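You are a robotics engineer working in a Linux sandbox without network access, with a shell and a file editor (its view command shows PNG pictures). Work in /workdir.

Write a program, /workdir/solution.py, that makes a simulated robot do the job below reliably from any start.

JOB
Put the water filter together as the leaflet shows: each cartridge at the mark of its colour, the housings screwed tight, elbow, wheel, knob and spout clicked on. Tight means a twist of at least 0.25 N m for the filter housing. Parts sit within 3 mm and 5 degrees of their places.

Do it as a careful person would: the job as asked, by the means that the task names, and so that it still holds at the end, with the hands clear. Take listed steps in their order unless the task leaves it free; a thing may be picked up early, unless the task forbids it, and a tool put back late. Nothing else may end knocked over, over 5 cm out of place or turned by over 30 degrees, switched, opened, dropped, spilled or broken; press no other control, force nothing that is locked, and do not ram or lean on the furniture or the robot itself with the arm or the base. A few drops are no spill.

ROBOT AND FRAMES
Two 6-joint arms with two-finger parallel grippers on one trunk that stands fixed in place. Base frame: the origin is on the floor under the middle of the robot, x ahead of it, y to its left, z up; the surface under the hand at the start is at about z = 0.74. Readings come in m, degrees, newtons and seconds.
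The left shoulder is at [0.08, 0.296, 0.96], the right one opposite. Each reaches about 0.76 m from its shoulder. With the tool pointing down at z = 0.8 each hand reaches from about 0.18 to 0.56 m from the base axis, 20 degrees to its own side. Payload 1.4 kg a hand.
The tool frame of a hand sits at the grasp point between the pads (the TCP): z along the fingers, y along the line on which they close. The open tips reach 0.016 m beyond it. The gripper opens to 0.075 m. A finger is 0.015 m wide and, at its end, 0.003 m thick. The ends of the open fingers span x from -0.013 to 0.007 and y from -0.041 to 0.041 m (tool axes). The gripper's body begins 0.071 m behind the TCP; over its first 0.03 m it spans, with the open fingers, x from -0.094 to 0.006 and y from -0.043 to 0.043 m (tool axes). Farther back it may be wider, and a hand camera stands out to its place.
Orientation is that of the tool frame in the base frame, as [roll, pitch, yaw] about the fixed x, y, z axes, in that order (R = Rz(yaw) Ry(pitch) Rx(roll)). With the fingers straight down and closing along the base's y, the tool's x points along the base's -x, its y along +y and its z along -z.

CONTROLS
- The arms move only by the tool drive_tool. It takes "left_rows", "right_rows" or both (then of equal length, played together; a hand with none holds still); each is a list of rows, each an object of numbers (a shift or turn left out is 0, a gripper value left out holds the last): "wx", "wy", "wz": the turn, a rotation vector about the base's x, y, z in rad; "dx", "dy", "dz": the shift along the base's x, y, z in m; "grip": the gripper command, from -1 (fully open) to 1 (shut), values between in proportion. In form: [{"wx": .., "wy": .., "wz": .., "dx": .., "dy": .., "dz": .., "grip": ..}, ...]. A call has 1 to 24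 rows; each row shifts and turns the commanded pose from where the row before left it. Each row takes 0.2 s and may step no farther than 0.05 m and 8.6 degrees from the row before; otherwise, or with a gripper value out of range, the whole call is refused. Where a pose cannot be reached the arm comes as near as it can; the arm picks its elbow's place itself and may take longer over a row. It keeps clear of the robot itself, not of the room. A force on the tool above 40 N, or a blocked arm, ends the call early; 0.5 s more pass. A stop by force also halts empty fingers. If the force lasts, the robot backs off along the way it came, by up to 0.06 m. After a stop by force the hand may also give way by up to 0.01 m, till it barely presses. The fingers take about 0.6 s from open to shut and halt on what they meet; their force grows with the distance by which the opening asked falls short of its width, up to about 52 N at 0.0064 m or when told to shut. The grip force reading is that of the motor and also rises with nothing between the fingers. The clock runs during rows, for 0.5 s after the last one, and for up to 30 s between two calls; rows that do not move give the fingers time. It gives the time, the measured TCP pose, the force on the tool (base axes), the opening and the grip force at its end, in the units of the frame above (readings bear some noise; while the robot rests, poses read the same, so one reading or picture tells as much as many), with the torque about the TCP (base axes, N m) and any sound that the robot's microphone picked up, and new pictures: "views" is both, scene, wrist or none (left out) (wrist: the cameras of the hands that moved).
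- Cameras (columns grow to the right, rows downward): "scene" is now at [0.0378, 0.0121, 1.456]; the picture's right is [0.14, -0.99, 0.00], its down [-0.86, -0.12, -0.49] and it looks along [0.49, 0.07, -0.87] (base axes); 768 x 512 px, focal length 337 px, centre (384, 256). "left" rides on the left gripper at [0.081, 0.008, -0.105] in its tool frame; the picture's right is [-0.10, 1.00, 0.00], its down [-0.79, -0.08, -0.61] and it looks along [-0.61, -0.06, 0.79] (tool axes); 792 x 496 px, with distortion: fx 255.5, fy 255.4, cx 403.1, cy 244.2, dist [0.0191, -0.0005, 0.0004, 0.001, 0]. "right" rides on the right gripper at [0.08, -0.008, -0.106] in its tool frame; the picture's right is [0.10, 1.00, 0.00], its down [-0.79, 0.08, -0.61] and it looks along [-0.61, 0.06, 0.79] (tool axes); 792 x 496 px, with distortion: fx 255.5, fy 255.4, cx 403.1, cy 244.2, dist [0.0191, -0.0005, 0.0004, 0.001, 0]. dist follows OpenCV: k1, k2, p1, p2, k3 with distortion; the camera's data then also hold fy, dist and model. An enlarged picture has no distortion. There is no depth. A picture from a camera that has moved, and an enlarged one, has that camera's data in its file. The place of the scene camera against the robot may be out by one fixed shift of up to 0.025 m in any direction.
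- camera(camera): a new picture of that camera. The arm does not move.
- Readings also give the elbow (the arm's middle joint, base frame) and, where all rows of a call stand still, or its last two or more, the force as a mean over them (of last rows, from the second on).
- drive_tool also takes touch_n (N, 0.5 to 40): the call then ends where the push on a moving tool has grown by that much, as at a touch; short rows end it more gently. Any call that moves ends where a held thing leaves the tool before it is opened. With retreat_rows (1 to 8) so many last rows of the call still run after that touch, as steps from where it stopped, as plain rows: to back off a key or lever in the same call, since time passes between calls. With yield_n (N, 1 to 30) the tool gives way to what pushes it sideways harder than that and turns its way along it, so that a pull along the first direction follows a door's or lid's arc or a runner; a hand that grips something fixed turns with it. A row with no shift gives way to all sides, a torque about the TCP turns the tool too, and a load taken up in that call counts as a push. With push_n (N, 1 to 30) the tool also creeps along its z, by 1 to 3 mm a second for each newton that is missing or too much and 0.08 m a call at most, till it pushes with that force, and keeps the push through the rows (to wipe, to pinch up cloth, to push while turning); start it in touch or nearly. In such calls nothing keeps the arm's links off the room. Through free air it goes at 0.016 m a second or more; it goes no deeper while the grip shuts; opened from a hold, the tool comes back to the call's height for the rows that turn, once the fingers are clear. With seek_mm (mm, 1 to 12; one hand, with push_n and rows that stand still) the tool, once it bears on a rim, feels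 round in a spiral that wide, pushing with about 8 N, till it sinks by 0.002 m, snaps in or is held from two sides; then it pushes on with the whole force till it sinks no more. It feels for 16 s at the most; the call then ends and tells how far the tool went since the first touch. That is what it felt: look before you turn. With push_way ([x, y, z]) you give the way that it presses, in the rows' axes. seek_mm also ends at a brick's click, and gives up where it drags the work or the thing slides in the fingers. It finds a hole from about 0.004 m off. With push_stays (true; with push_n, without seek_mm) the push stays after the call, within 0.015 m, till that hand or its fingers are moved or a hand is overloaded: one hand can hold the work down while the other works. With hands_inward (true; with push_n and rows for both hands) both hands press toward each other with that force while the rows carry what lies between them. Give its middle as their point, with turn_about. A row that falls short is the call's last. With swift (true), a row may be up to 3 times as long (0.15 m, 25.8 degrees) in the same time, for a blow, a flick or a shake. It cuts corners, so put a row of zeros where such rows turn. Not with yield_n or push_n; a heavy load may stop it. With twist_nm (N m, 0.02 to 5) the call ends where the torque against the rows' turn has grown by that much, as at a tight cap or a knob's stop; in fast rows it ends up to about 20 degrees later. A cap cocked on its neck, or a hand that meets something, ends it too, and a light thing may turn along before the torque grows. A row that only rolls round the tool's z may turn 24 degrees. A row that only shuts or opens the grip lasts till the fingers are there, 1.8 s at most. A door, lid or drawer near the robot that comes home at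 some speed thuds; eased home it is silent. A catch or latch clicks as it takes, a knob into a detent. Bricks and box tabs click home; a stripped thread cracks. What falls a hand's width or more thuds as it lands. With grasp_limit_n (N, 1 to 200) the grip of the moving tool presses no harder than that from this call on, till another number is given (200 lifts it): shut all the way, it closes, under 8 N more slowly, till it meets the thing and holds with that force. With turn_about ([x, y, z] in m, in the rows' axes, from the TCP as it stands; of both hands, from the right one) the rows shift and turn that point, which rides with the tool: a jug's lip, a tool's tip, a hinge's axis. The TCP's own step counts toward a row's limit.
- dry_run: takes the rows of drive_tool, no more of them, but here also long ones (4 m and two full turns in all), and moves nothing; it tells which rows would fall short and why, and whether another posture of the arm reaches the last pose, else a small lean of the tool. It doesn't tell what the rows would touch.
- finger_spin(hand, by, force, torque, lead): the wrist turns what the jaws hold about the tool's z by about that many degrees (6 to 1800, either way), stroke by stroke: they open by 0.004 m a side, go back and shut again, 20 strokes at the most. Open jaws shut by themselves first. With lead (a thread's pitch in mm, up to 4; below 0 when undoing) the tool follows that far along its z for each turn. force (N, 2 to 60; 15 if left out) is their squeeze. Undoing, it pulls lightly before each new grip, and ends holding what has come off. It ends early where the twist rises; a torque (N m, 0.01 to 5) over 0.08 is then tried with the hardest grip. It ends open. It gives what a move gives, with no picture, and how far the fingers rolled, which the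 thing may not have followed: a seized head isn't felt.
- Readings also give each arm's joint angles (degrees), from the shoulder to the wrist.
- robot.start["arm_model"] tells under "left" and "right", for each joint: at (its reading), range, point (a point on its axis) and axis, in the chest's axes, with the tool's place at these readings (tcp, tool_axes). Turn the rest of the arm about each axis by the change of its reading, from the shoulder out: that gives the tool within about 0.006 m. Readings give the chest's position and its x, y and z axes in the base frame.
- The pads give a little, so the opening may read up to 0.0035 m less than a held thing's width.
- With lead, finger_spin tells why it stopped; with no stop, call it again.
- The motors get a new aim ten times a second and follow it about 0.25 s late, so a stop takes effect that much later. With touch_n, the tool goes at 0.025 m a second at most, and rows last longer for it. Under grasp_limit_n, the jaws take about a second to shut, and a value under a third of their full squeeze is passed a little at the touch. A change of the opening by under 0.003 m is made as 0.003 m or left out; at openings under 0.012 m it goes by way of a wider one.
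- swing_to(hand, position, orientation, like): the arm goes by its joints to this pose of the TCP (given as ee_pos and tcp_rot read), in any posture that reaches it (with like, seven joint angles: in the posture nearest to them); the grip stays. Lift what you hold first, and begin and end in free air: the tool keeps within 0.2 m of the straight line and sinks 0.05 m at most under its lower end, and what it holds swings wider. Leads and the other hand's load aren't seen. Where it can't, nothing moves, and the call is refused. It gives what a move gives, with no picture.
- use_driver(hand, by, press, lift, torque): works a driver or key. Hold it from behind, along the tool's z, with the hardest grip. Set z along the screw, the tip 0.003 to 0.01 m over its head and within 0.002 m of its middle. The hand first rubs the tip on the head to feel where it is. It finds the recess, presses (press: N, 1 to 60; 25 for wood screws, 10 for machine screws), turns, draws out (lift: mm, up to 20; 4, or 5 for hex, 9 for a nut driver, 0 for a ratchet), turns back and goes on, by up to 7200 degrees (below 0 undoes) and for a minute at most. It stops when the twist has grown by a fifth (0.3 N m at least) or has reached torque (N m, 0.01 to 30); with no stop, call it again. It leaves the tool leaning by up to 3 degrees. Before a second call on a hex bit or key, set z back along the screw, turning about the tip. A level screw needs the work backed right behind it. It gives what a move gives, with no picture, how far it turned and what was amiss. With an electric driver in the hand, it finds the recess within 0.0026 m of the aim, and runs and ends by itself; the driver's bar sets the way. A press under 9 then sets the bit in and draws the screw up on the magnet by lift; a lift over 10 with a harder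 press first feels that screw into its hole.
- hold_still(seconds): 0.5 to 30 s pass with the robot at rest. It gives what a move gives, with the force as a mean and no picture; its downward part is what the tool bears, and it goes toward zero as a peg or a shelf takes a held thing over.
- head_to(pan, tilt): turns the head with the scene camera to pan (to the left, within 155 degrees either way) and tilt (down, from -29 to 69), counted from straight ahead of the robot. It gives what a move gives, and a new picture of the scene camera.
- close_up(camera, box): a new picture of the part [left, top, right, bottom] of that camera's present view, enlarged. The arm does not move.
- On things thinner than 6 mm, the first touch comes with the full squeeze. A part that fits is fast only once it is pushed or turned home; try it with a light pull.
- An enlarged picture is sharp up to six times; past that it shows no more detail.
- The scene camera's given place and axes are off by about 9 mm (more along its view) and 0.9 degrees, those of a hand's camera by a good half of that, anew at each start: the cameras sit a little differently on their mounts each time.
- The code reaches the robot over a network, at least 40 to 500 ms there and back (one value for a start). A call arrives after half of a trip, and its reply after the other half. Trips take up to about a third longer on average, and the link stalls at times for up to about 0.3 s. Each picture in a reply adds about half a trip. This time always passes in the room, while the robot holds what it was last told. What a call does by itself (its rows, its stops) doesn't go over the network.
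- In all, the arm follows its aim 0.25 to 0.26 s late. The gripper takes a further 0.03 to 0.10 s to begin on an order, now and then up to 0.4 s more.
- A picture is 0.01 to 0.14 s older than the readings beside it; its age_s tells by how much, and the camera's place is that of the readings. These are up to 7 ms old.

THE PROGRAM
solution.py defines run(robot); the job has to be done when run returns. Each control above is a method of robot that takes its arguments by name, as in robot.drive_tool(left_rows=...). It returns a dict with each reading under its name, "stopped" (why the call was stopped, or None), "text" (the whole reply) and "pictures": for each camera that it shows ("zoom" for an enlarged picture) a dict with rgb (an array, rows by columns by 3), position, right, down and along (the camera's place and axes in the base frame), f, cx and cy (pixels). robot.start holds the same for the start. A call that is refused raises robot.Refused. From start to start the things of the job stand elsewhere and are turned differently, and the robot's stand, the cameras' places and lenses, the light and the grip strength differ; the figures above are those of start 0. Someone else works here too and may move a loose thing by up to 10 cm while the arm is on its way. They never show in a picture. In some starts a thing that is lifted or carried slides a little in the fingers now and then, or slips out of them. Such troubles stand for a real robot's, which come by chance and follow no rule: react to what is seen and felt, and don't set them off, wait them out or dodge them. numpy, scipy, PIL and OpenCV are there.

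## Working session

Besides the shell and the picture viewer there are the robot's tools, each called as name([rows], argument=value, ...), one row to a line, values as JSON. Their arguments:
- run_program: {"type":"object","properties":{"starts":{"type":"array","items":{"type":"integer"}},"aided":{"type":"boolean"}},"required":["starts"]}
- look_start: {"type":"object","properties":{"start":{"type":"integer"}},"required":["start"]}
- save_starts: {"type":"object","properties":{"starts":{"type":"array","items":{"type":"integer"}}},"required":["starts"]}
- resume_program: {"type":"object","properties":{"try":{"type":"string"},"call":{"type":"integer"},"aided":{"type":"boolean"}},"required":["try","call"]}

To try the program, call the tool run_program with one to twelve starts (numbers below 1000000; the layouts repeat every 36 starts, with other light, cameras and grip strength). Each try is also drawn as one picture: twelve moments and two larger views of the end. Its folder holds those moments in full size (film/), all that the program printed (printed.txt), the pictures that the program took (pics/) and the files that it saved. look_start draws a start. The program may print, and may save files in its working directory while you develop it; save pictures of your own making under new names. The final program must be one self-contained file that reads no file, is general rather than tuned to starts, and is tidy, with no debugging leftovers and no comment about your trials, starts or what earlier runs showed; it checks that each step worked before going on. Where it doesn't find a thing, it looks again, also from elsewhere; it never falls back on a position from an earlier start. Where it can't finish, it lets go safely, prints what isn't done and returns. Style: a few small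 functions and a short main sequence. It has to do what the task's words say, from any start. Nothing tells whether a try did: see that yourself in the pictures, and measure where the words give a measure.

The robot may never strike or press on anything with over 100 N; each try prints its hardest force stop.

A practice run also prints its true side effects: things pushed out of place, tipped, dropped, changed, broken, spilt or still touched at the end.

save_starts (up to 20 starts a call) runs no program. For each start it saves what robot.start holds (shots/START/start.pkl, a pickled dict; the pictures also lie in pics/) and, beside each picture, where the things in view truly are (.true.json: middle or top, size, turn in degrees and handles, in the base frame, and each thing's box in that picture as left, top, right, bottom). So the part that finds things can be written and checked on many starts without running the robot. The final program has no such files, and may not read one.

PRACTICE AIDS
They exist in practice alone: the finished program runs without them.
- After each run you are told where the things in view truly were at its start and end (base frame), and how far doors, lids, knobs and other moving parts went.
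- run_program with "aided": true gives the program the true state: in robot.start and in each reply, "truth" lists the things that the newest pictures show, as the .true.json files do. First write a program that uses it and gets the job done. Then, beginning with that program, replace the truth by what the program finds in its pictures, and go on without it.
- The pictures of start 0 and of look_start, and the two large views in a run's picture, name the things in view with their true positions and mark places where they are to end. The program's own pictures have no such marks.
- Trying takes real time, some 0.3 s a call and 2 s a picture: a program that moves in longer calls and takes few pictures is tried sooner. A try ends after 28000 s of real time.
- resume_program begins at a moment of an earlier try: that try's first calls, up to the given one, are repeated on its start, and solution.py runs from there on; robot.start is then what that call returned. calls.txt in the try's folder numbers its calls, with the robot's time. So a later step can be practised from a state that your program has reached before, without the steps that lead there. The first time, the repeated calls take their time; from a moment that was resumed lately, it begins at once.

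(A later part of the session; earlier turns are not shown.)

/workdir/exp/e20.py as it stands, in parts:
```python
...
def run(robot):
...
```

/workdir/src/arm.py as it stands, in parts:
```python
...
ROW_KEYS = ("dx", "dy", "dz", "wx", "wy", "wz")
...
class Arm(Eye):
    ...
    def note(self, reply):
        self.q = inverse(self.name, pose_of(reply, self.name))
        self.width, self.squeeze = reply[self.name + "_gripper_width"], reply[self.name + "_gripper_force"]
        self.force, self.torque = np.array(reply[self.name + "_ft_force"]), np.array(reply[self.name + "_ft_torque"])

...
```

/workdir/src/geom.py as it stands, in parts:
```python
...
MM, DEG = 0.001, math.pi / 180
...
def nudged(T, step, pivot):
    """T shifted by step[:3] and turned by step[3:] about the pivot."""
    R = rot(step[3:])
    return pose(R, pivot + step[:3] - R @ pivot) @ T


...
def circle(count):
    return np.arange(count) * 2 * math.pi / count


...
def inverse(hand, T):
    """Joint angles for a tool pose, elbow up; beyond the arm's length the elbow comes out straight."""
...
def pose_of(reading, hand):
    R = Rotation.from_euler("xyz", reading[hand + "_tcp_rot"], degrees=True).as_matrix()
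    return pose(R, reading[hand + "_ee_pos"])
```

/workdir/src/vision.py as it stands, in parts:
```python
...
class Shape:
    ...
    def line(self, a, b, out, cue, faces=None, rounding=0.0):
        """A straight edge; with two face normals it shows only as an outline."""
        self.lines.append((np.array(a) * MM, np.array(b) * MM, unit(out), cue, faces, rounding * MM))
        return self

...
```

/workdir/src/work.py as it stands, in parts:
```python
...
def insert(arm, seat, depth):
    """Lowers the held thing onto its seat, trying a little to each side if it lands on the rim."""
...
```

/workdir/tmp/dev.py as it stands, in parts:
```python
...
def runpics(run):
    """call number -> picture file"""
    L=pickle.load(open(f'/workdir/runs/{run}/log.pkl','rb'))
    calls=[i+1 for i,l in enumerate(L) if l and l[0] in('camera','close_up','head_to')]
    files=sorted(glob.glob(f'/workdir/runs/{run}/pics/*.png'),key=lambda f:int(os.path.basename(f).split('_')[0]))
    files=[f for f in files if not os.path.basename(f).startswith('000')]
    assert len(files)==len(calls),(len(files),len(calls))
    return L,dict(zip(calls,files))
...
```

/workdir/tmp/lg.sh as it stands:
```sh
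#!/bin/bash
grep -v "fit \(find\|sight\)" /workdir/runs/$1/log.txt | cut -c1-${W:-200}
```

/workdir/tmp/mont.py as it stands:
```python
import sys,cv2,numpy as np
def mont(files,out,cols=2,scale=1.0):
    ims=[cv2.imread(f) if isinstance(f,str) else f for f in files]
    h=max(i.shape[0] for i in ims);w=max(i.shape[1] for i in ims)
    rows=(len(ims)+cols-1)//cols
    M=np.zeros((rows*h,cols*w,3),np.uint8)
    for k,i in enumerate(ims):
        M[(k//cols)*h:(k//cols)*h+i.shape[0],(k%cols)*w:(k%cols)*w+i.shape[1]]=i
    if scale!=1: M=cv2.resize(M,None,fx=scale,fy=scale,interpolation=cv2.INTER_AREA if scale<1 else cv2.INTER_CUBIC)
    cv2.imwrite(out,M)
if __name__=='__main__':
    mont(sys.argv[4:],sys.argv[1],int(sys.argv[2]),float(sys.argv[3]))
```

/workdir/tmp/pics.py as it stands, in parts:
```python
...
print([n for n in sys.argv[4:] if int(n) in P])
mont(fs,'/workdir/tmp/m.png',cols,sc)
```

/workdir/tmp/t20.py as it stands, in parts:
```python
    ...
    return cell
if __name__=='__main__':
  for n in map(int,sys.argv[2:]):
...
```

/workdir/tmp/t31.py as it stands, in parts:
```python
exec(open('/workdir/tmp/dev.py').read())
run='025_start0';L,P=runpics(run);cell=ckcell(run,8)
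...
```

```bash
cd /workdir; for r in 7 9 10 11; do echo "#### $r"; W=330 tmp/lg.sh 027_start$r | grep -v "  fit" | grep -v "down \|gripped\|marks" | sed 's/push_way.: .0, 0, -1.//' ; done
```

```text
#### 7
[16 12s] /workdir/runs/027_start7
[127 179s] missing ['housing', 'housing']
[127 179s] === STEP 4 black cartridge
[127 179s] take black cartridge left h15 l60 [ 0.  0. 68.]
[137 198s] bring True h-32 l60 [ 0.56 -0.03  0.77]
[147 212s] lined up off [-0.27 -0.4  26.9 ] tilt [-0.16 -0.1   0.08] F [ 1.4 -0.5 -0.8] M [-0.03 -0.03  0.01] w 36.7
[147 212s] q [-34.28  44.01  89.54 -12.86   1.75   0.27]
[148 219s]   !! drive_tool stopped in row 2 (left hand): it sank and bears again, or is held from two sides; the commanded pose is now the measured one {'the left tool went since the first touch': [0.0003, -0.0003, -0.0214]}
[148 219s] RAW {'push_n': 14, 'seek_mm': 4, '} |  | stopped in row 2 (left hand): it sank and bears again, or is held from two sides; the commanded pose is now the measured one None
[148 219s] sought off [-4.84 -7.35  0.52] tilt [-5.4   3.16 -0.17] F [-1.4  0.9  0.5] M [ 0.   -0.01  0.01] w 36.3
[149 220s] after off [-4.85 -7.25  0.32] tilt [-5.39  3.16 -0.17] F [-2.7  1.1  0.7] M [-0.01 -0.03  0.01] w 36.3
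[153 225s] measured off [ 0.71  0.89 -0.38] tilt [-0.31  0.12 -0.  ] F [ 2.5 -2.1 -1. ] M [-0.02  0.03 -0.08] w 44.3
[153 225s] RESULT black cartridge [ 0.71  0.89 -0.38 -0.31  0.12 -0.  ]
[153 225s] === STEP 10 wheel
[153 225s] take wheel right h75 l30 [0. 0. 8.]
[166 260s] bring True h13 l30 [ 0.58 -0.19  0.78]
[174 273s] lined up off [-0.2  -0.46 11.03] tilt [-0.19  0.21 -0.06] F [-4.4 -0.3  0.3] M [ 0.   -0.01  0.03] w 26.8
[174 273s] q [12.32 46.34 82.48 18.99 -0.21 -3.79]
[175 278s]   !! drive_tool stopped in row 2 (right hand): it sank and bears again, or is held from two sides; the commanded pose is now the measured one {'the right tool went since the first touch': [-0.0004, -0.0006, -0.0061], 'heard': 'snap'}
[175 278s] RAW {'push_n': 22, 'seek_mm': 4, '} |  | stopped in row 2 (right hand): it sank and bears again, or is held from two sides; the commanded pose is now the measured one snap
[175 278s] sought off [-0.88 -0.11  0.15] tilt [ 0.49  0.36 -0.31] F [ 1.   0.5 -1.6] M [-0.07 -0.14 -0.05] w 26.8
[176 279s] after off [-0.78 -0.2   0.05] tilt [ 0.49  0.36 -0.31] F [-0.2  0.7  0.9] M [-0.05 -0.06 -0.01] w 26.8
[180 283s] measured off [ 0.03 -0.03 -0.2 ] tilt [ 0.46  0.24 -0.  ] F [ 4.3  2.1 -0.8] M [ 0.   -0.05  0.  ] w 35.7
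[180 283s] RESULT wheel [ 0.03 -0.03 -0.2   0.46  0.24 -0.  ]
[180 283s] === STEP 11 knob
[180 283s] take knob left h-75 l40 [ 0.  0. 13.]
[196 318s] bring True h-16 l40 [0.59 0.14 0.78]
[205 330s] lined up off [ 0.62 -0.01 13.81] tilt [-0.07 -0.08  0.05] F [ 0.8 -0.2  0.3] M [ 0.    0.01 -0.05] w 28.9
[205 330s] q [-17.22  48.18  83.29  10.3    0.68   1.55]
[206 349s]   !! drive_tool None {'the left tool went since the first touch': [0.0, -0.0002, -0.0002]}
[206 349s] RAW {'push_n': 22, 'seek_mm': 4, '} |  | None None
[206 349s] sought off [-1.93 -0.22  0.68] tilt [-1.07 -0.66  0.15] F [-7.7  2.8  9.3] M [-0.03  0.05  0.04] w 28.9
[207 352s]   !! drive_tool None {'heard': 'snap'}
[207 352s] RAW {'push_n': 25, '} |  | None snap
[207 352s] pushed off [-2.14  0.15 -2.28] tilt [-0.68 -0.43  0.89] F [-17.3   6.8  24.8] M [-0.25  0.13 -0.05] w 28.9
[208 353s] after off [-2.16  0.16 -2.28] tilt [-0.65 -0.36  0.92] F [-17.7   6.1  23.8] M [-0.24  0.27 -0.04] w 28.9
[209 354s]   !! drive_tool stopped in row 1 (left hand): the force on the tool passed its limit at 40 N (the readings are from after the stop); the commanded pose is now the measured one {}
[209 354s] SETBACK the left arm was stopped: stopped in row 1 (left hand): the force on the tool passed its limit at 40 N (the readings are from after the stop); the commanded pose is now the measured one
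[209 354s] === STEP 12 spout
[209 354s] take spout right h-14 l58 [ 0.  0. 54.]
[209 354s] SETBACK no free way for the left arm
[209 354s] cpu 40.030206108
#### 9
[17 12s] /workdir/runs/027_start9
[101 121s] missing ['housing']
[101 121s] === STEP 4 black cartridge
[101 121s] take black cartridge left h15 l60 [ 0.  0. 68.]
[111 137s] bring True h-16 l60 [0.55 0.11 0.77]
[122 148s] lined up off [-1.92  0.49 25.93] tilt [ 0.28  0.09 -0.06] F [-1.1  1.3  0.6] M [ 0.01  0.1  -0.03] w 37.2
[122 148s] q [-22.72  30.51 113.   -20.14   4.69  -5.12]
[123 155s]   !! drive_tool stopped in row 2 (left hand): it sank and bears again, or is held from two sides; the commanded pose is now the measured one {'the left tool went since the first touch': [0.0005, 0.0, -0.0214]}
[123 155s] RAW {'push_n': 14, 'seek_mm': 4, '} |  | stopped in row 2 (left hand): it sank and bears again, or is held from two sides; the commanded pose is now the measured one None
[123 155s] sought off [-1.59 -7.75  0.38] tilt [-6.11  0.25  0.31] F [-0.2 -1.   0.4] M [-0.05 -0.05  0.01] w 37.2
[124 156s] after off [-1.67 -7.65  0.18] tilt [-6.12  0.3   0.22] F [-0.7  0.2 -0.3] M [ 0.02 -0.07 -0.01] w 37.2
[128 160s] measured off [ 0.13  2.28 -0.89] tilt [ 0.7  -0.01  0.  ] F [1.  0.2 0.1] M [ 0.   -0.05 -0.03] w 44.0
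[128 160s] RESULT black cartridge [ 0.13  2.28 -0.89  0.7  -0.01  0.  ]
[128 160s] === STEP 10 wheel
[128 160s] take wheel left h45 l40 [0. 0. 8.]
[140 180s] bring True h-31 l40 [ 0.54 -0.05  0.78]
[149 190s] lined up off [ 0.4  -0.52 10.69] tilt [-0.03 -0.06  0.06] F [ 3.1 -2.6  0.1] M [0.02 0.05 0.  ] w 26.8
[149 190s] q [-36.21  55.8   69.14  18.35   1.93  -5.54]
[150 201s]   !! drive_tool stopped in row 2 (left hand): it sank and bears again, or is held from two sides; the commanded pose is now the measured one {'the left tool went since the first touch': [-0.0016, 0.0003, -0.0069], 'heard': 'snap'}
[150 201s] RAW {'push_n': 22, 'seek_mm': 4, '} |  | stopped in row 2 (left hand): it sank and bears again, or is held from two sides; the commanded pose is now the measured one snap
[150 201s] sought off [-0.32  0.36  0.65] tilt [-0.89  0.91 -1.38] F [ 1.6 -1.5 -2.9] M [ 0.16 -0.1  -0.03] w 26.8
[151 202s] after off [-0.24  0.16  0.45] tilt [-0.91  0.83 -1.41] F [ 0.1 -0.5 -0.2] M [ 0.11  0.01 -0.03] w 26.8
[155 206s] measured off [0.   0.15 0.13] tilt [0.27 0.16 0.  ] F [ 0.7 -1.4 -0.8] M [-0.02  0.01 -0.04] w 35.9
[155 206s] RESULT wheel [0.   0.15 0.13 0.27 0.16 0.  ]
[155 206s] === STEP 11 knob
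[155 206s] take knob left h-60 l40 [ 0.  0. 13.]
[167 223s] bring True h-1 l41 [0.62 0.27 0.78]
[175 233s] lined up off [ 0.16 -0.31 14.1 ] tilt [0.09 0.06 0.21] F [-2.2  0.1  1. ] M [ 0.    0.01 -0.01] w 28.8
[175 233s] q [-3.31 49.66 80.55 12.63  0.3  -3.43]
[176 252s]   !! drive_tool None {'the left tool went since the first touch': [0.0003, -0.0001, -0.0001]}
[176 252s] RAW {'push_n': 22, 'seek_mm': 4, '} |  | None None
[176 252s] sought off [-1.1  -0.95  0.36] tilt [ 0.66 -0.47  0.78] F [-10.1   0.8  10. ] M [-0.05 -0.08 -0.01] w 28.6
[177 255s]   !! drive_tool None {'heard': 'snap'}
[177 255s] RAW {'push_n': 25, '} |  | None snap
[177 255s] pushed off [-1.23 -0.97 -2.17] tilt [ 0.71 -0.3   0.76] F [-21.2   2.1  23.4] M [-0.19 -0.42  0.05] w 28.8
[178 256s] after off [-1.23 -0.97 -2.17] tilt [ 0.71 -0.3   0.76] F [-21.3   2.6  23.7] M [-0.15 -0.35  0.07] w 28.8
[179 257s]   !! drive_tool stopped in row 1 (left hand): the force on the tool passed its limit at 40 N (the readings are from after the stop); the commanded pose is now the measured one {}
[179 257s] SETBACK the left arm was stopped: stopped in row 1 (left hand): the force on the tool passed its limit at 40 N (the readings are from after the stop); the commanded pose is now the measured one
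[179 257s] === STEP 12 spout
[179 257s] SETBACK the spout is out of reach
[179 257s] cpu 36.02647168
#### 10
[17 13s] /workdir/runs/027_start10
[123 156s] missing ['housing', 'housing']
[123 156s] === STEP 4 black cartridge
[123 156s] take black cartridge left h30 l30 [ 0.  0. 68.]
[133 172s] bring True h-13 l30 [0.49 0.17 0.78]
[140 182s] lined up off [-0.42 -0.28 28.93] tilt [ 0.13  0.06 -0.12] F [ 2.6 -0.7  0.2] M [-0.03 -0.03 -0.01] w 36.8
[140 182s] q [-19.01  27.73  97.86  26.93   3.75  -4.89]
[141 201s]   !! drive_tool None {'the left tool went since the first touch': [-0.0001, -0.0001, -0.0001]}
[141 201s] RAW {'push_n': 14, 'seek_mm': 4, '} |  | None None
[141 201s] sought off [-1.29 -0.02 -0.35] tilt [ 0.33  0.17 -0.87] F [-6.2  2.1  9. ] M [-0.08 -0.04 -0.01] w 36.8
[142 202s] after off [-1.93  0.05 -0.15] tilt [ 0.33  0.17 -0.77] F [-5.1  0.9  9.1] M [-0.02 -0.03  0.03] w 36.8
[146 207s] measured off [-0.23 -1.23  0.58] tilt [ 0.11  0.03 -0.  ] F [ 0.2  0.4 -0.5] M [-0.01  0.01 -0.01] w 43.8
[146 207s] RESULT black cartridge [-0.23 -1.23  0.58  0.11  0.03 -0.  ]
[146 207s] === STEP 10 wheel
[146 207s] take wheel left h60 l10 [0. 0. 8.]
[156 226s] bring True h3 l10 [0.5  0.33 0.77]
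[164 236s] lined up off [-0.74  0.28 11.56] tilt [ 0.16 -0.21  0.15] F [-0.7  0.3  0.5] M [-0.01  0.05 -0.01] w 26.6
[164 236s] q [ 1.56 44.61 82.53 43.17  0.89 -0.53]
[165 241s]   !! drive_tool stopped in row 2 (left hand): it sank and bears again, or is held from two sides; the commanded pose is now the measured one {'the left tool went since the first touch': [-0.0012, 0.0015, -0.0072], 'heard': 'snap'}
[165 241s] RAW {'push_n': 22, 'seek_mm': 4, '} |  | stopped in row 2 (left hand): it sank and bears again, or is held from two sides; the commanded pose is now the measured one snap
[165 241s] sought off [-0.36 -0.25 -0.31] tilt [-0.23 -0.3   0.05] F [ 0.5 -0.2 -0.9] M [0.03 0.   0.02] w 26.6
[166 242s] after off [-0.38 -0.15 -0.41] tilt [-0.23 -0.3   0.05] F [0.6 0.1 0.1] M [0.07 0.05 0.  ] w 26.6
[170 246s] measured off [-0.06  0.09 -0.08] tilt [ 0.04 -0.06  0.  ] F [ 0.3 -0.3 -1.1] M [-0.02 -0.01 -0.01] w 35.6
[170 246s] RESULT wheel [-0.06  0.09 -0.08  0.04 -0.06  0.  ]
[170 246s] === STEP 11 knob
[170 246s] take knob right h45 l10 [ 0.  0. 13.]
[184 275s] bring True h33 l10 [0.43 0.   0.77]
[191 283s] lined up off [-0.33 -0.11 16.95] tilt [ 0.17  0.29 -0.06] F [ 0.1  1.5 -0.3] M [ 0.04  0.01 -0.01] w 28.8
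[191 283s] q [39.63 46.17 76.81 41.96  1.48  7.96]
[192 301s]   !! drive_tool None {'the right tool went since the first touch': [0.0006, 0.0, 0.0001]}
[192 301s] RAW {'push_n': 22, 'seek_mm': 4, '} |  | None None
[192 301s] sought off [-2.71  1.59 10.16] tilt [0.67 1.62 0.27] F [-0.3  0.1  8.2] M [-0.09  0.09  0.01] w 28.8
[193 304s] RAW {'push_n': 25, '} |  | None None
[193 304s] pushed off [-3.35  2.35  6.29] tilt [ 0.77  1.54 -0.04] F [-3.  -3.  22.4] M [-0.31  0.27  0.02] w 28.8
[194 305s] after off [-3.35  2.35  6.29] tilt [ 0.77  1.54 -0.04] F [-3.  -3.1 22.2] M [-0.28  0.26 -0.01] w 28.8
[195 306s]   !! drive_tool stopped in row 1 (right hand): the force on the tool passed its limit at 40 N (the readings are from after the stop); the commanded pose is now the measured one {}
[195 306s] SETBACK the right arm was stopped: stopped in row 1 (right hand): the force on the tool passed its limit at 40 N (the readings are from after the stop); the commanded pose is now the measured one
[195 306s] === STEP 12 spout
[195 306s] take spout left h-10 l73 [ 0.  0. 88.]
[195 306s] SETBACK no free way for the right arm
[195 306s] cpu 53.978625503
#### 11
[17 12s] /workdir/runs/027_start11
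[87 109s] === STEP 4 black cartridge
[87 109s] take black cartridge left h-0 l60 [ 0.  0. 68.]
[101 130s] bring True h-12 l60 [0.59 0.14 0.77]
[104 134s] bring True h-12 l57 [0.59 0.14 0.77]
[112 140s] lined up off [ 0.2   0.23 26.85] tilt [0.01 0.09 0.05] F [ 0.1  0.2 -1.7] M [ 0.   -0.01 -0.01] w 36.7
[112 140s] q [-20.09  32.   106.37 -15.84   7.02  -2.69]
[113 146s]   !! drive_tool stopped in row 2 (left hand): it sank and bears again, or is held from two sides; the commanded pose is now the measured one {'the left tool went since the first touch': [0.0001, 0.0006, -0.0186]}
[113 146s] RAW {'push_n': 14, 'seek_mm': 4, '} |  | stopped in row 2 (left hand): it sank and bears again, or is held from two sides; the commanded pose is now the measured one None
[113 146s] sought off [-1.13  2.54  0.44] tilt [ 1.57 -0.65 -0.4 ] F [-0.2 -0.5 -0.5] M [-0.04 -0.12  0.01] w 36.7
[114 147s] after off [-1.07  2.62  0.34] tilt [ 1.55 -0.7  -0.38] F [-0.1  1.5  0.5] M [ 0.   -0.09 -0.01] w 36.7
[118 151s] measured off [-0.59 -0.5  -1.34] tilt [ 0.84  0.04 -0.01] F [ 3.9 -0.6 -0.5] M [ 0.01 -0.08 -0.02] w 43.7
[118 151s] RESULT black cartridge [-0.59 -0.5  -1.34  0.84  0.04 -0.01]
[118 151s] === STEP 10 wheel
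[118 151s] take wheel left h-0 l10 [0. 0. 8.]
[128 165s] bring True h3 l10 [0.55 0.29 0.77]
[135 170s] lined up off [-0.68  0.25 11.87] tilt [ 0.11 -0.16  0.01] F [-0.6  0.   1. ] M [-0.05  0.02 -0.01] w 26.6
[135 170s] q [-1.91 54.5  63.29 50.17  1.47 -2.65]
[136 189s]   !! drive_tool None {'the left tool went since the first touch': [-0.0001, -0.0003, -0.0001]}
[136 189s] RAW {'push_n': 22, 'seek_mm': 4, '} |  | None None
[136 189s] sought off [ 2.73  0.44 -0.66] tilt [1.52 0.91 0.52] F [-3.8  0.7  9.4] M [0.01 0.04 0.  ] w 26.6
[137 192s]   !! drive_tool None {'heard': 'snap'}
[137 192s] RAW {'push_n': 25, '} |  | None snap
[137 192s] pushed off [ 2.42  0.4  -4.34] tilt [1.32 0.71 0.28] F [-8.6  0.5 21.9] M [-0.08  0.21 -0.05] w 26.6
[138 192s] after off [ 2.42  0.4  -4.24] tilt [1.32 0.71 0.28] F [-8.   0.5 22.5] M [-0.06  0.16  0.03] w 26.6
[142 197s] measured off [-0.34 -0.21 -0.89] tilt [-0.33  0.03  0.  ] F [ 2.6  0.6 -0.7] M [ 0.01 -0.01 -0.02] w 35.6
[142 197s] RESULT wheel [-0.34 -0.21 -0.89 -0.33  0.03  0.  ]
[142 197s] === STEP 11 knob
[142 197s] take knob right h30 l30 [ 0.  0. 13.]
[155 222s] bring True h33 l30 [ 0.57 -0.04  0.77]
[162 229s] lined up off [ 0.31  0.59 15.65] tilt [-0.09 -0.01  0.07] F [ 1.9 -0.1  0.6] M [-0.04  0.04  0.03] w 28.6
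[162 229s] q [27.66 53.93 66.26 27.51  2.19 -6.62]
[163 247s]   !! drive_tool None {'the right tool went since the first touch': [0.0001, 0.0, 0.0009]}
[163 247s] RAW {'push_n': 22, 'seek_mm': 4, '} |  | None None
[163 247s] sought off [-1.42  9.43 10.71] tilt [5.94 3.21 0.83] F [-3.6 -1.7  9. ] M [-0.05  0.14 -0.03] w 28.6
[164 250s] RAW {'push_n': 25, '} |  | None None
[164 250s] pushed off [-9.27 23.76 -1.16] tilt [8.65 4.9  0.75] F [-5.7 -2.3 17.5] M [-0.1   0.13 -0.04] w 28.6
[165 251s] after off [-8.96 23.85 -1.05] tilt [8.65 4.89 0.65] F [-6.1 -2.4 15.9] M [-0.08  0.08  0.01] w 28.6
[169 255s] SETBACK the knob is not where it was
[169 255s] === STEP 12 spout
[169 255s] take spout right h-58 l69 [ 0.  0. 88.]
[183 288s] bring True h-27 l72 [ 0.63 -0.04  0.78]
[187 291s] bring True h-26 l70 [ 0.63 -0.04  0.78]
[198 298s] lined up off [-0.34  0.44 23.42] tilt [-0.03  0.14 -0.01] F [1.2 0.5 0.3] M [-0.01 -0.02  0.04] w 7.9
[198 298s] q [ 37.84  54.61  67.34   5.4  -57.77  33.77]
[199 318s]   !! drive_tool None {'the right tool went since the first touch': [0.0004, -0.0009, -0.0003]}
[199 318s] RAW {'push_n': 22, 'seek_mm': 4, '} |  | None None
[199 318s] sought off [ 0.25 10.2  -1.42] tilt [ 6.13 -1.6  -5.08] F [-4.7 -3.1  9.6] M [-0.17  0.27  0.02] w 7.9
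[200 321s]   !! drive_tool None {'heard': 'snap'}
[200 321s] RAW {'push_n': 25, '} |  | None snap
[200 321s] pushed off [ 8.73 20.38 -4.32] tilt [10.02 -4.23 -8.38] F [-10.4  -3.4  17.7] M [-0.45  0.53  0.06] w 7.9
[201 321s] after off [ 8.68 20.41 -4.33] tilt [10.03 -4.21 -8.28] F [-9.9 -3.6 18.2] M [-0.52  0.5   0.13] w 7.9
[206 325s] measured off [-2.53  6.48 -1.07] tilt [ 0.65  0.02 -6.49] F [ 7.3 -1.4  3.6] M [-0.03 -0.14 -0.09] w 16.7
[206 325s] RESULT spout [-2.53  6.48 -1.07  0.65  0.02 -6.49]
[206 325s] cpu 43.483409122
```

```bash
cd /workdir && cat > tmp/t40.py <<'EOF'
exec(open('/workdir/tmp/dev.py').read())
def replay(run,hand):
    L=pickle.load(open(f'/workdir/runs/{run}/log.pkl','rb'))
    out=[];C=None;prevq=None
    for i,l in enumerate(L):
        if not l or l[0]!='drive_tool': continue
        name,k,r=l
        T=pose_of(r,hand);q=inverse(hand,T)
        rows=k.get(hand+'_rows')
        if C is None:
            st=pickle.load(open('/workdir/shots/%d/start.pkl'%(int(run.split('start')[1])),'rb'));C=pose_of(st,hand);prevq=inverse(hand,C)
        if rows:
            cs=[inverse(hand,C)]
            for row in rows:
                s=np.array([row.get(x,0) for x in ROW_KEYS]);C=nudged(C,s,C[:3,3]);cs.append(inverse(hand,C))
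            if r['stopped']: C=T
            else: out.append(dict(i=i,cs=np.array(cs),q0=prevq,q=q,F=np.array(r[hand+'_ft_force']),w=r[hand+'_gripper_width'],g=r[hand+'_gripper_force'],grip='grip' in rows[0],t=r['time_s']))
        elif r['stopped']: C=T
        prevq=q
    return out
if __name__=='__main__':
    import matplotlib;matplotlib.use('Agg');import matplotlib.pyplot as plt
    D=replay(sys.argv[1],sys.argv[2])
    fig,ax=plt.subplots(2,6,figsize=(18,8))
    for j in range(6):
        d=[x for x in D if x['g']<5 or True]
        dq=np.array([x['q'][j]-x['q0'][j] for x in d])/DEG;lag=np.array([x['cs'][-1][j]-x['q'][j] for x in d])/DEG
        g=np.array([x['g']>5 for x in d]);t=np.array([x['i'] for x in d])
        ax[0,j].scatter(np.arcsinh(dq*5),lag.clip(-2.5,2.5),c=np.where(g,'r','b'),s=6);ax[0,j].grid()
        ax[1,j].scatter(t[~g],lag[~g].clip(-2.5,2.5),c=np.sign(dq[~g]),cmap='coolwarm',s=6)
    plt.tight_layout();plt.savefig('/workdir/tmp/m.png',dpi=80)
EOF
python -c "import matplotlib; print(matplotlib.__version__)"; python tmp/t40.py 026_start2 left
```

```text
Traceback (most recent call last):
  File "<string>", line 1, in <module>
    import matplotlib; print(matplotlib.__version__)
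    ^^^^^^^^^^^^^^^^^
ModuleNotFoundError: No module named 'matplotlib'
Traceback (most recent call last):
  File "/workdir/tmp/t40.py", line 22, in <module>
    import matplotlib;matplotlib.use('Agg');import matplotlib.pyplot as plt
    ^^^^^^^^^^^^^^^^^
ModuleNotFoundError: No module named 'matplotlib'
```

```bash
cd /workdir && cat > tmp/plot.py <<'EOF'
import numpy as np,cv2
def scat(x,y,c=None,size=(270,330),xl=None,yl=None,title=''):
    W,H=size;im=np.full((H,W,3),255,np.uint8);x=np.asarray(x,float);y=np.asarray(y,float)
    xl=xl or (x.min(),x.max()+1e-9);yl=yl or (y.min(),y.max()+1e-9)
    px=lambda v:int((v-xl[0])/(xl[1]-xl[0])*(W-10)+5);py=lambda v:int(H-5-(v-yl[0])/(yl[1]-yl[0])*(H-10))
    step=10**np.floor(np.log10((yl[1]-yl[0])/3));step*=5 if (yl[1]-yl[0])/step>25 else 2 if (yl[1]-yl[0])/step>12 else 1
    for v in np.arange(np.ceil(yl[0]/step)*step,yl[1],step):
        cv2.line(im,(0,py(v)),(W,py(v)),(150,150,150) if abs(v)<1e-9 else (225,225,225));cv2.putText(im,'%g'%round(v,4),(2,py(v)-2),0,.35,(0,0,0))
    if xl[0]<0<xl[1]: cv2.line(im,(px(0),0),(px(0),H),(150,150,150))
    for i in range(len(x)):
        col=(200,0,0) if c is None else [(200,0,0),(0,0,220),(0,150,0),(0,0,0)][int(c[i])]
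        cv2.circle(im,(px(np.clip(x[i],*xl)),py(np.clip(y[i],*yl))),2,col,-1)
    cv2.putText(im,title,(40,12),0,.4,(0,0,0));cv2.rectangle(im,(0,0),(W-1,H-1),(0,0,0));return im
def grid(ims,cols,f='/workdir/tmp/m.png'):
    while len(ims)%cols: ims.append(ims[0]*0+255)
    cv2.imwrite(f,np.vstack([np.hstack(ims[i:i+cols]) for i in range(0,len(ims),cols)]))
EOF
python - <<'EOF'
s=open('/workdir/tmp/t40.py').read()
s=s[:s.index("if __name__")]+'''from plot import scat,grid
if __name__=='__main__':
    D=replay(sys.argv[1],sys.argv[2]);a,b=[],[]
    for j in range(6):
        d=D
        dq=np.array([x['q'][j]-x['q0'][j] for x in d])/DEG;lag=np.array([x['cs'][-1][j]-x['q'][j] for x in d])/DEG
        g=np.array([x['g']>5 for x in d]);t=np.array([x['i'] for x in d])
        a.append(scat(np.arcsinh(dq*5),lag,g,yl=(-2,2),title='j%d lag vs asinh(5dq)'%(j+1)));b.append(scat(t[~g],lag[~g],np.where(abs(dq[~g])<.1,2,dq[~g]>0),yl=(-2,2),title='vs call'))
    grid(a+b,6)
'''
open('/workdir/tmp/t40.py','w').write(s)
EOF
python tmp/t40.py 026_start2 left
```

```text
(no output)
```

View /workdir/tmp/m.png

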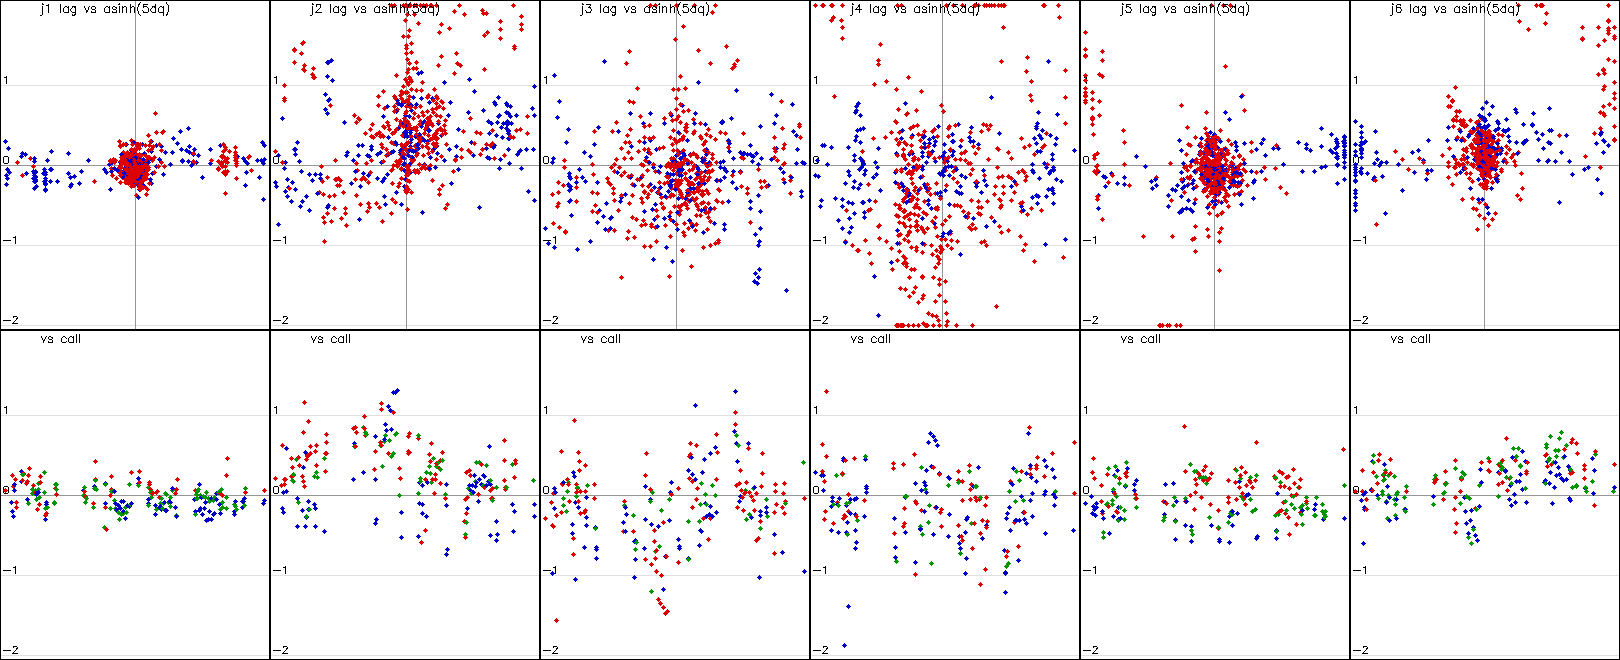

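```bash
cd /workdir && cat > tmp/t41.py <<'EOF'
import sys;sys.path.insert(0,'/workdir/tmp')
from t40 import *
D=replay(sys.argv[1],sys.argv[2]);a,b=int(sys.argv[3]),int(sys.argv[4])
for x in D:
    if a<=x['i']+1<=b:
        print(x['i']+1,len(x['cs'])-1,'dcmd',(x['cs'][-1]-x['cs'][0])/DEG,'dq',(x['q']-x['q0'])/DEG,'lag',(x['cs'][-1]-x['q'])/DEG)
EOF
python tmp/t41.py 026_start2 left 944 1003
```

```text
944 5 dcmd [-0.06 -3.99 -1.74  5.31  0.   -0.02] dq [-0.27 -3.88 -1.63  5.22 -0.01 -0.18] lag [ 0.03 -0.72 -0.03 -0.07 -0.21  0.55]
945 8 dcmd [  6.11  15.07 -31.19  16.    -0.15 -14.01] dq [  6.08  13.91 -30.44  15.68  -0.34 -13.63] lag [ 0.05  0.44 -0.78  0.25 -0.02  0.17]
948 3 dcmd [-0.19  0.96  3.25 -4.49  0.97 -0.6 ] dq [-0.03  1.2   2.38 -4.    0.68 -0.45] lag [-0.12  0.2   0.09 -0.25  0.28  0.02]
952 3 dcmd [-0.97 -1.32  2.96 -3.01  2.55 -0.92] dq [-0.88 -0.54  2.66 -2.8   2.58 -1.02] lag [-0.21 -0.58  0.39 -0.46  0.25  0.12]
953 1 dcmd [-0.08 -0.43  0.3  -0.2   0.05 -0.  ] dq [-0.12 -0.52  0.4  -0.42  0.15  0.09] lag [-0.18 -0.48  0.29 -0.23  0.15  0.03]
954 1 dcmd [-0.01  0.14  0.32 -0.46 -0.04 -0.06] dq [ 0.09  0.    0.46 -0.37  0.05 -0.01] lag [-0.28 -0.34  0.15 -0.31  0.06 -0.01]
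955 1 dcmd [-0.    0.27  0.24 -0.51  0.   -0.  ] dq [-0.2   0.01  0.06 -0.43  0.03 -0.1 ] lag [-0.08 -0.09  0.33 -0.39  0.03  0.08]
956 1 dcmd [-0.    0.27  0.24 -0.51  0.   -0.  ] dq [ 0.04 -0.01  0.1  -0.45  0.03  0.04] lag [-0.11  0.19  0.47 -0.45  0.    0.04]
957 1 dcmd [-0.    0.28  0.23 -0.5   0.   -0.  ] dq [ 0.03  0.01 -0.   -0.01 -0.    0.03] lag [-0.14  0.45  0.7  -0.94  0.    0.02]
958 1 dcmd [-0.    0.28  0.22 -0.5   0.   -0.  ] dq [-0.08  0.   -0.02  0.03  0.   -0.08] lag [-0.06  0.74  0.94 -1.46  0.    0.09]
959 1 dcmd [-0.    0.29  0.21 -0.49  0.   -0.  ] dq [ 0.09  0.02  0.04 -0.06 -0.    0.09] lag [-0.15  1.    1.11 -1.9   0.    0.  ]
960 1 dcmd [ 0.   -0.99 -0.88  2.18  0.21 -0.  ] dq [ 0.05 -0.05 -0.03  0.08  0.   -0.05] lag [-0.21  0.06  0.26  0.2   0.21  0.05]
961 2 dcmd [-0.2  -0.81 -0.69  1.21 -0.2  -0.2 ] dq [-0.25 -0.14 -0.61  1.56 -0.01 -0.16] lag [-0.16 -0.61  0.17 -0.15  0.02  0.01]
965 2 dcmd [-0.11  0.29  0.37 -0.74  0.22 -0.13] dq [-0.03  0.    0.36 -0.59 -0.01 -0.02] lag [-0.25 -0.32  0.18 -0.31  0.24 -0.1 ]
966 1 dcmd [-0.    0.26  0.25 -0.51  0.   -0.  ] dq [ 0.06  0.03  0.07 -0.41 -0.06  0.06] lag [-0.31 -0.08  0.35 -0.4   0.3  -0.16]
967 1 dcmd [-0.    0.27  0.24 -0.51  0.   -0.  ] dq [-0.04  0.19  0.19 -0.38 -0.   -0.04] lag [-0.27 -0.    0.4  -0.53  0.3  -0.12]
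968 1 dcmd [-0.    0.27  0.23 -0.5   0.   -0.  ] dq [-0.04  0.    0.02 -0.02 -0.   -0.04] lag [-0.23  0.27  0.61 -1.01  0.3  -0.08]
969 1 dcmd [-0.    0.28  0.22 -0.5   0.   -0.  ] dq [ 0.05  0.03 -0.   -0.03  0.    0.05] lag [-0.28  0.52  0.83 -1.49  0.3  -0.13]
970 1 dcmd [-0.    0.28  0.21 -0.5   0.   -0.  ] dq [-0.02  0.02  0.09 -0.11 -0.   -0.02] lag [-0.26  0.79  0.95 -1.88  0.3  -0.11]
971 1 dcmd [ 0.2  -0.91 -0.81  2.01  0.2   0.2 ] dq [ 0.03 -0.12  0.02  0.66  0.43  0.01] lag [-0.09 -0.    0.13 -0.53  0.07  0.08]
972 2 dcmd [-0.06 -0.54 -1.41  1.64 -0.2  -0.06] dq [-0.03  0.01 -1.48  1.38 -0.05 -0.03] lag [-0.12 -0.56  0.2  -0.27 -0.08  0.05]
976 2 dcmd [ 0.09  0.53  0.23 -0.68 -0.24  0.05] dq [ 0.05  0.02  0.04 -0.59 -0.07  0.06] lag [-0.08 -0.05  0.4  -0.35 -0.25  0.04]
977 1 dcmd [-0.    0.26  0.25 -0.51  0.   -0.  ] dq [-0.11  0.09  0.32 -0.55  0.04 -0.1 ] lag [ 0.03  0.11  0.33 -0.32 -0.29  0.14]
978 1 dcmd [-0.    0.27  0.24 -0.51  0.   -0.  ] dq [-0.    0.24  0.04 -0.28  0.   -0.  ] lag [ 0.03  0.14  0.53 -0.54 -0.29  0.15]
979 1 dcmd [-0.    0.27  0.23 -0.5   0.   -0.  ] dq [ 0.08  0.05  0.19 -0.34 -0.05  0.08] lag [-0.05  0.36  0.57 -0.71 -0.24  0.07]
980 1 dcmd [-0.    0.28  0.22 -0.5   0.   -0.  ] dq [ 0.04 -0.01  0.04 -0.03 -0.    0.04] lag [-0.08  0.64  0.75 -1.18 -0.24  0.03]
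981 1 dcmd [-0.    0.28  0.21 -0.5   0.   -0.  ] dq [-0.03  0.01  0.02 -0.04  0.   -0.03] lag [-0.06  0.91  0.94 -1.64 -0.24  0.05]
982 1 dcmd [ 0.06 -1.3  -0.25  1.85  0.21  0.06] dq [ 0.05 -0.45  0.56 -0.2  -0.05  0.05] lag [-0.05  0.06  0.13  0.42  0.01  0.06]
983 2 dcmd [ 0.16 -0.62 -1.09  1.39 -0.21  0.17] dq [ 0.12 -0.13 -0.54  1.61 -0.05  0.  ] lag [ 0.   -0.43 -0.41  0.19 -0.15  0.23]
987 1 dcmd [ 0.03  0.48 -0.64  0.35  0.06  0.08] dq [-0.    0.11 -0.31  0.07  0.04 -0.  ] lag [ 0.03 -0.06 -0.75  0.48 -0.13  0.31]
988 2 dcmd [ 0.05  0.5  -0.09 -0.24 -0.02  0.09] dq [ 0.03  0.23 -0.91  0.36 -0.06  0.04] lag [ 0.05  0.2   0.08 -0.12 -0.09  0.36]
989 1 dcmd [-0.    0.26  0.25 -0.51  0.   -0.  ] dq [-0.01  0.14  0.19 -0.46  0.04 -0.01] lag [ 0.06  0.32  0.15 -0.17 -0.13  0.37]
990 1 dcmd [-0.    0.26  0.25 -0.51  0.   -0.  ] dq [-0.18  0.32  0.48 -0.57  0.01 -0.09] lag [ 0.24  0.27 -0.09 -0.11 -0.14  0.45]
991 1 dcmd [-0.    0.27  0.24 -0.5   0.   -0.  ] dq [ 0.17  0.08 -0.03 -0.05  0.    0.07] lag [ 0.08  0.45  0.18 -0.56 -0.14  0.39]
992 1 dcmd [-0.    0.27  0.23 -0.5   0.   -0.  ] dq [ 0.1   0.08 -0.03 -0.   -0.09  0.1 ] lag [-0.02  0.65  0.43 -1.06 -0.05  0.29]
993 1 dcmd [-0.16 -0.85 -0.28  1.44  0.21 -0.17] dq [-0.06 -0.14  0.09  0.37  0.06 -0.07] lag [-0.12 -0.07  0.07  0.01  0.1   0.19]
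994 2 dcmd [ 0.16 -1.06 -0.33  1.08 -0.21  0.17] dq [ 0.07 -0.95  0.23  0.67 -0.13  0.17] lag [-0.02 -0.18 -0.49  0.42  0.02  0.19]
998 1 dcmd [-0.01  0.47 -0.3   0.22  0.05 -0.03] dq [-0.    0.18 -0.44  0.49  0.01 -0.01] lag [-0.03  0.11 -0.34  0.15  0.07  0.16]
999 1 dcmd [-0.01  0.19  0.1  -0.13  0.06 -0.03] dq [-0.01  0.02 -0.   -0.15  0.04 -0.01] lag [-0.02  0.28 -0.24  0.16  0.09  0.14]
1000 1 dcmd [-0.    0.18  0.1  -0.04  0.04 -0.02] dq [0.02 0.14 0.05 0.03 0.01 0.02] lag [-0.04  0.32 -0.2   0.09  0.11  0.1 ]
1001 2 dcmd [-0.01  0.35  0.31 -0.57  0.03 -0.03] dq [ 0.01  0.21  0.47 -0.68  0.    0.01] lag [-0.06  0.46 -0.35  0.19  0.15  0.06]
1002 1 dcmd [-0.    0.27  0.24 -0.5   0.   -0.  ] dq [-0.05  0.21  0.13 -0.47  0.04 -0.05] lag [-0.02  0.52 -0.24  0.16  0.11  0.11]
1003 1 dcmd [-0.    0.27  0.23 -0.5   0.   -0.  ] dq [ 0.04  0.18  0.47 -0.6  -0.09  0.04] lag [-0.06  0.62 -0.48  0.26  0.19  0.07]
```

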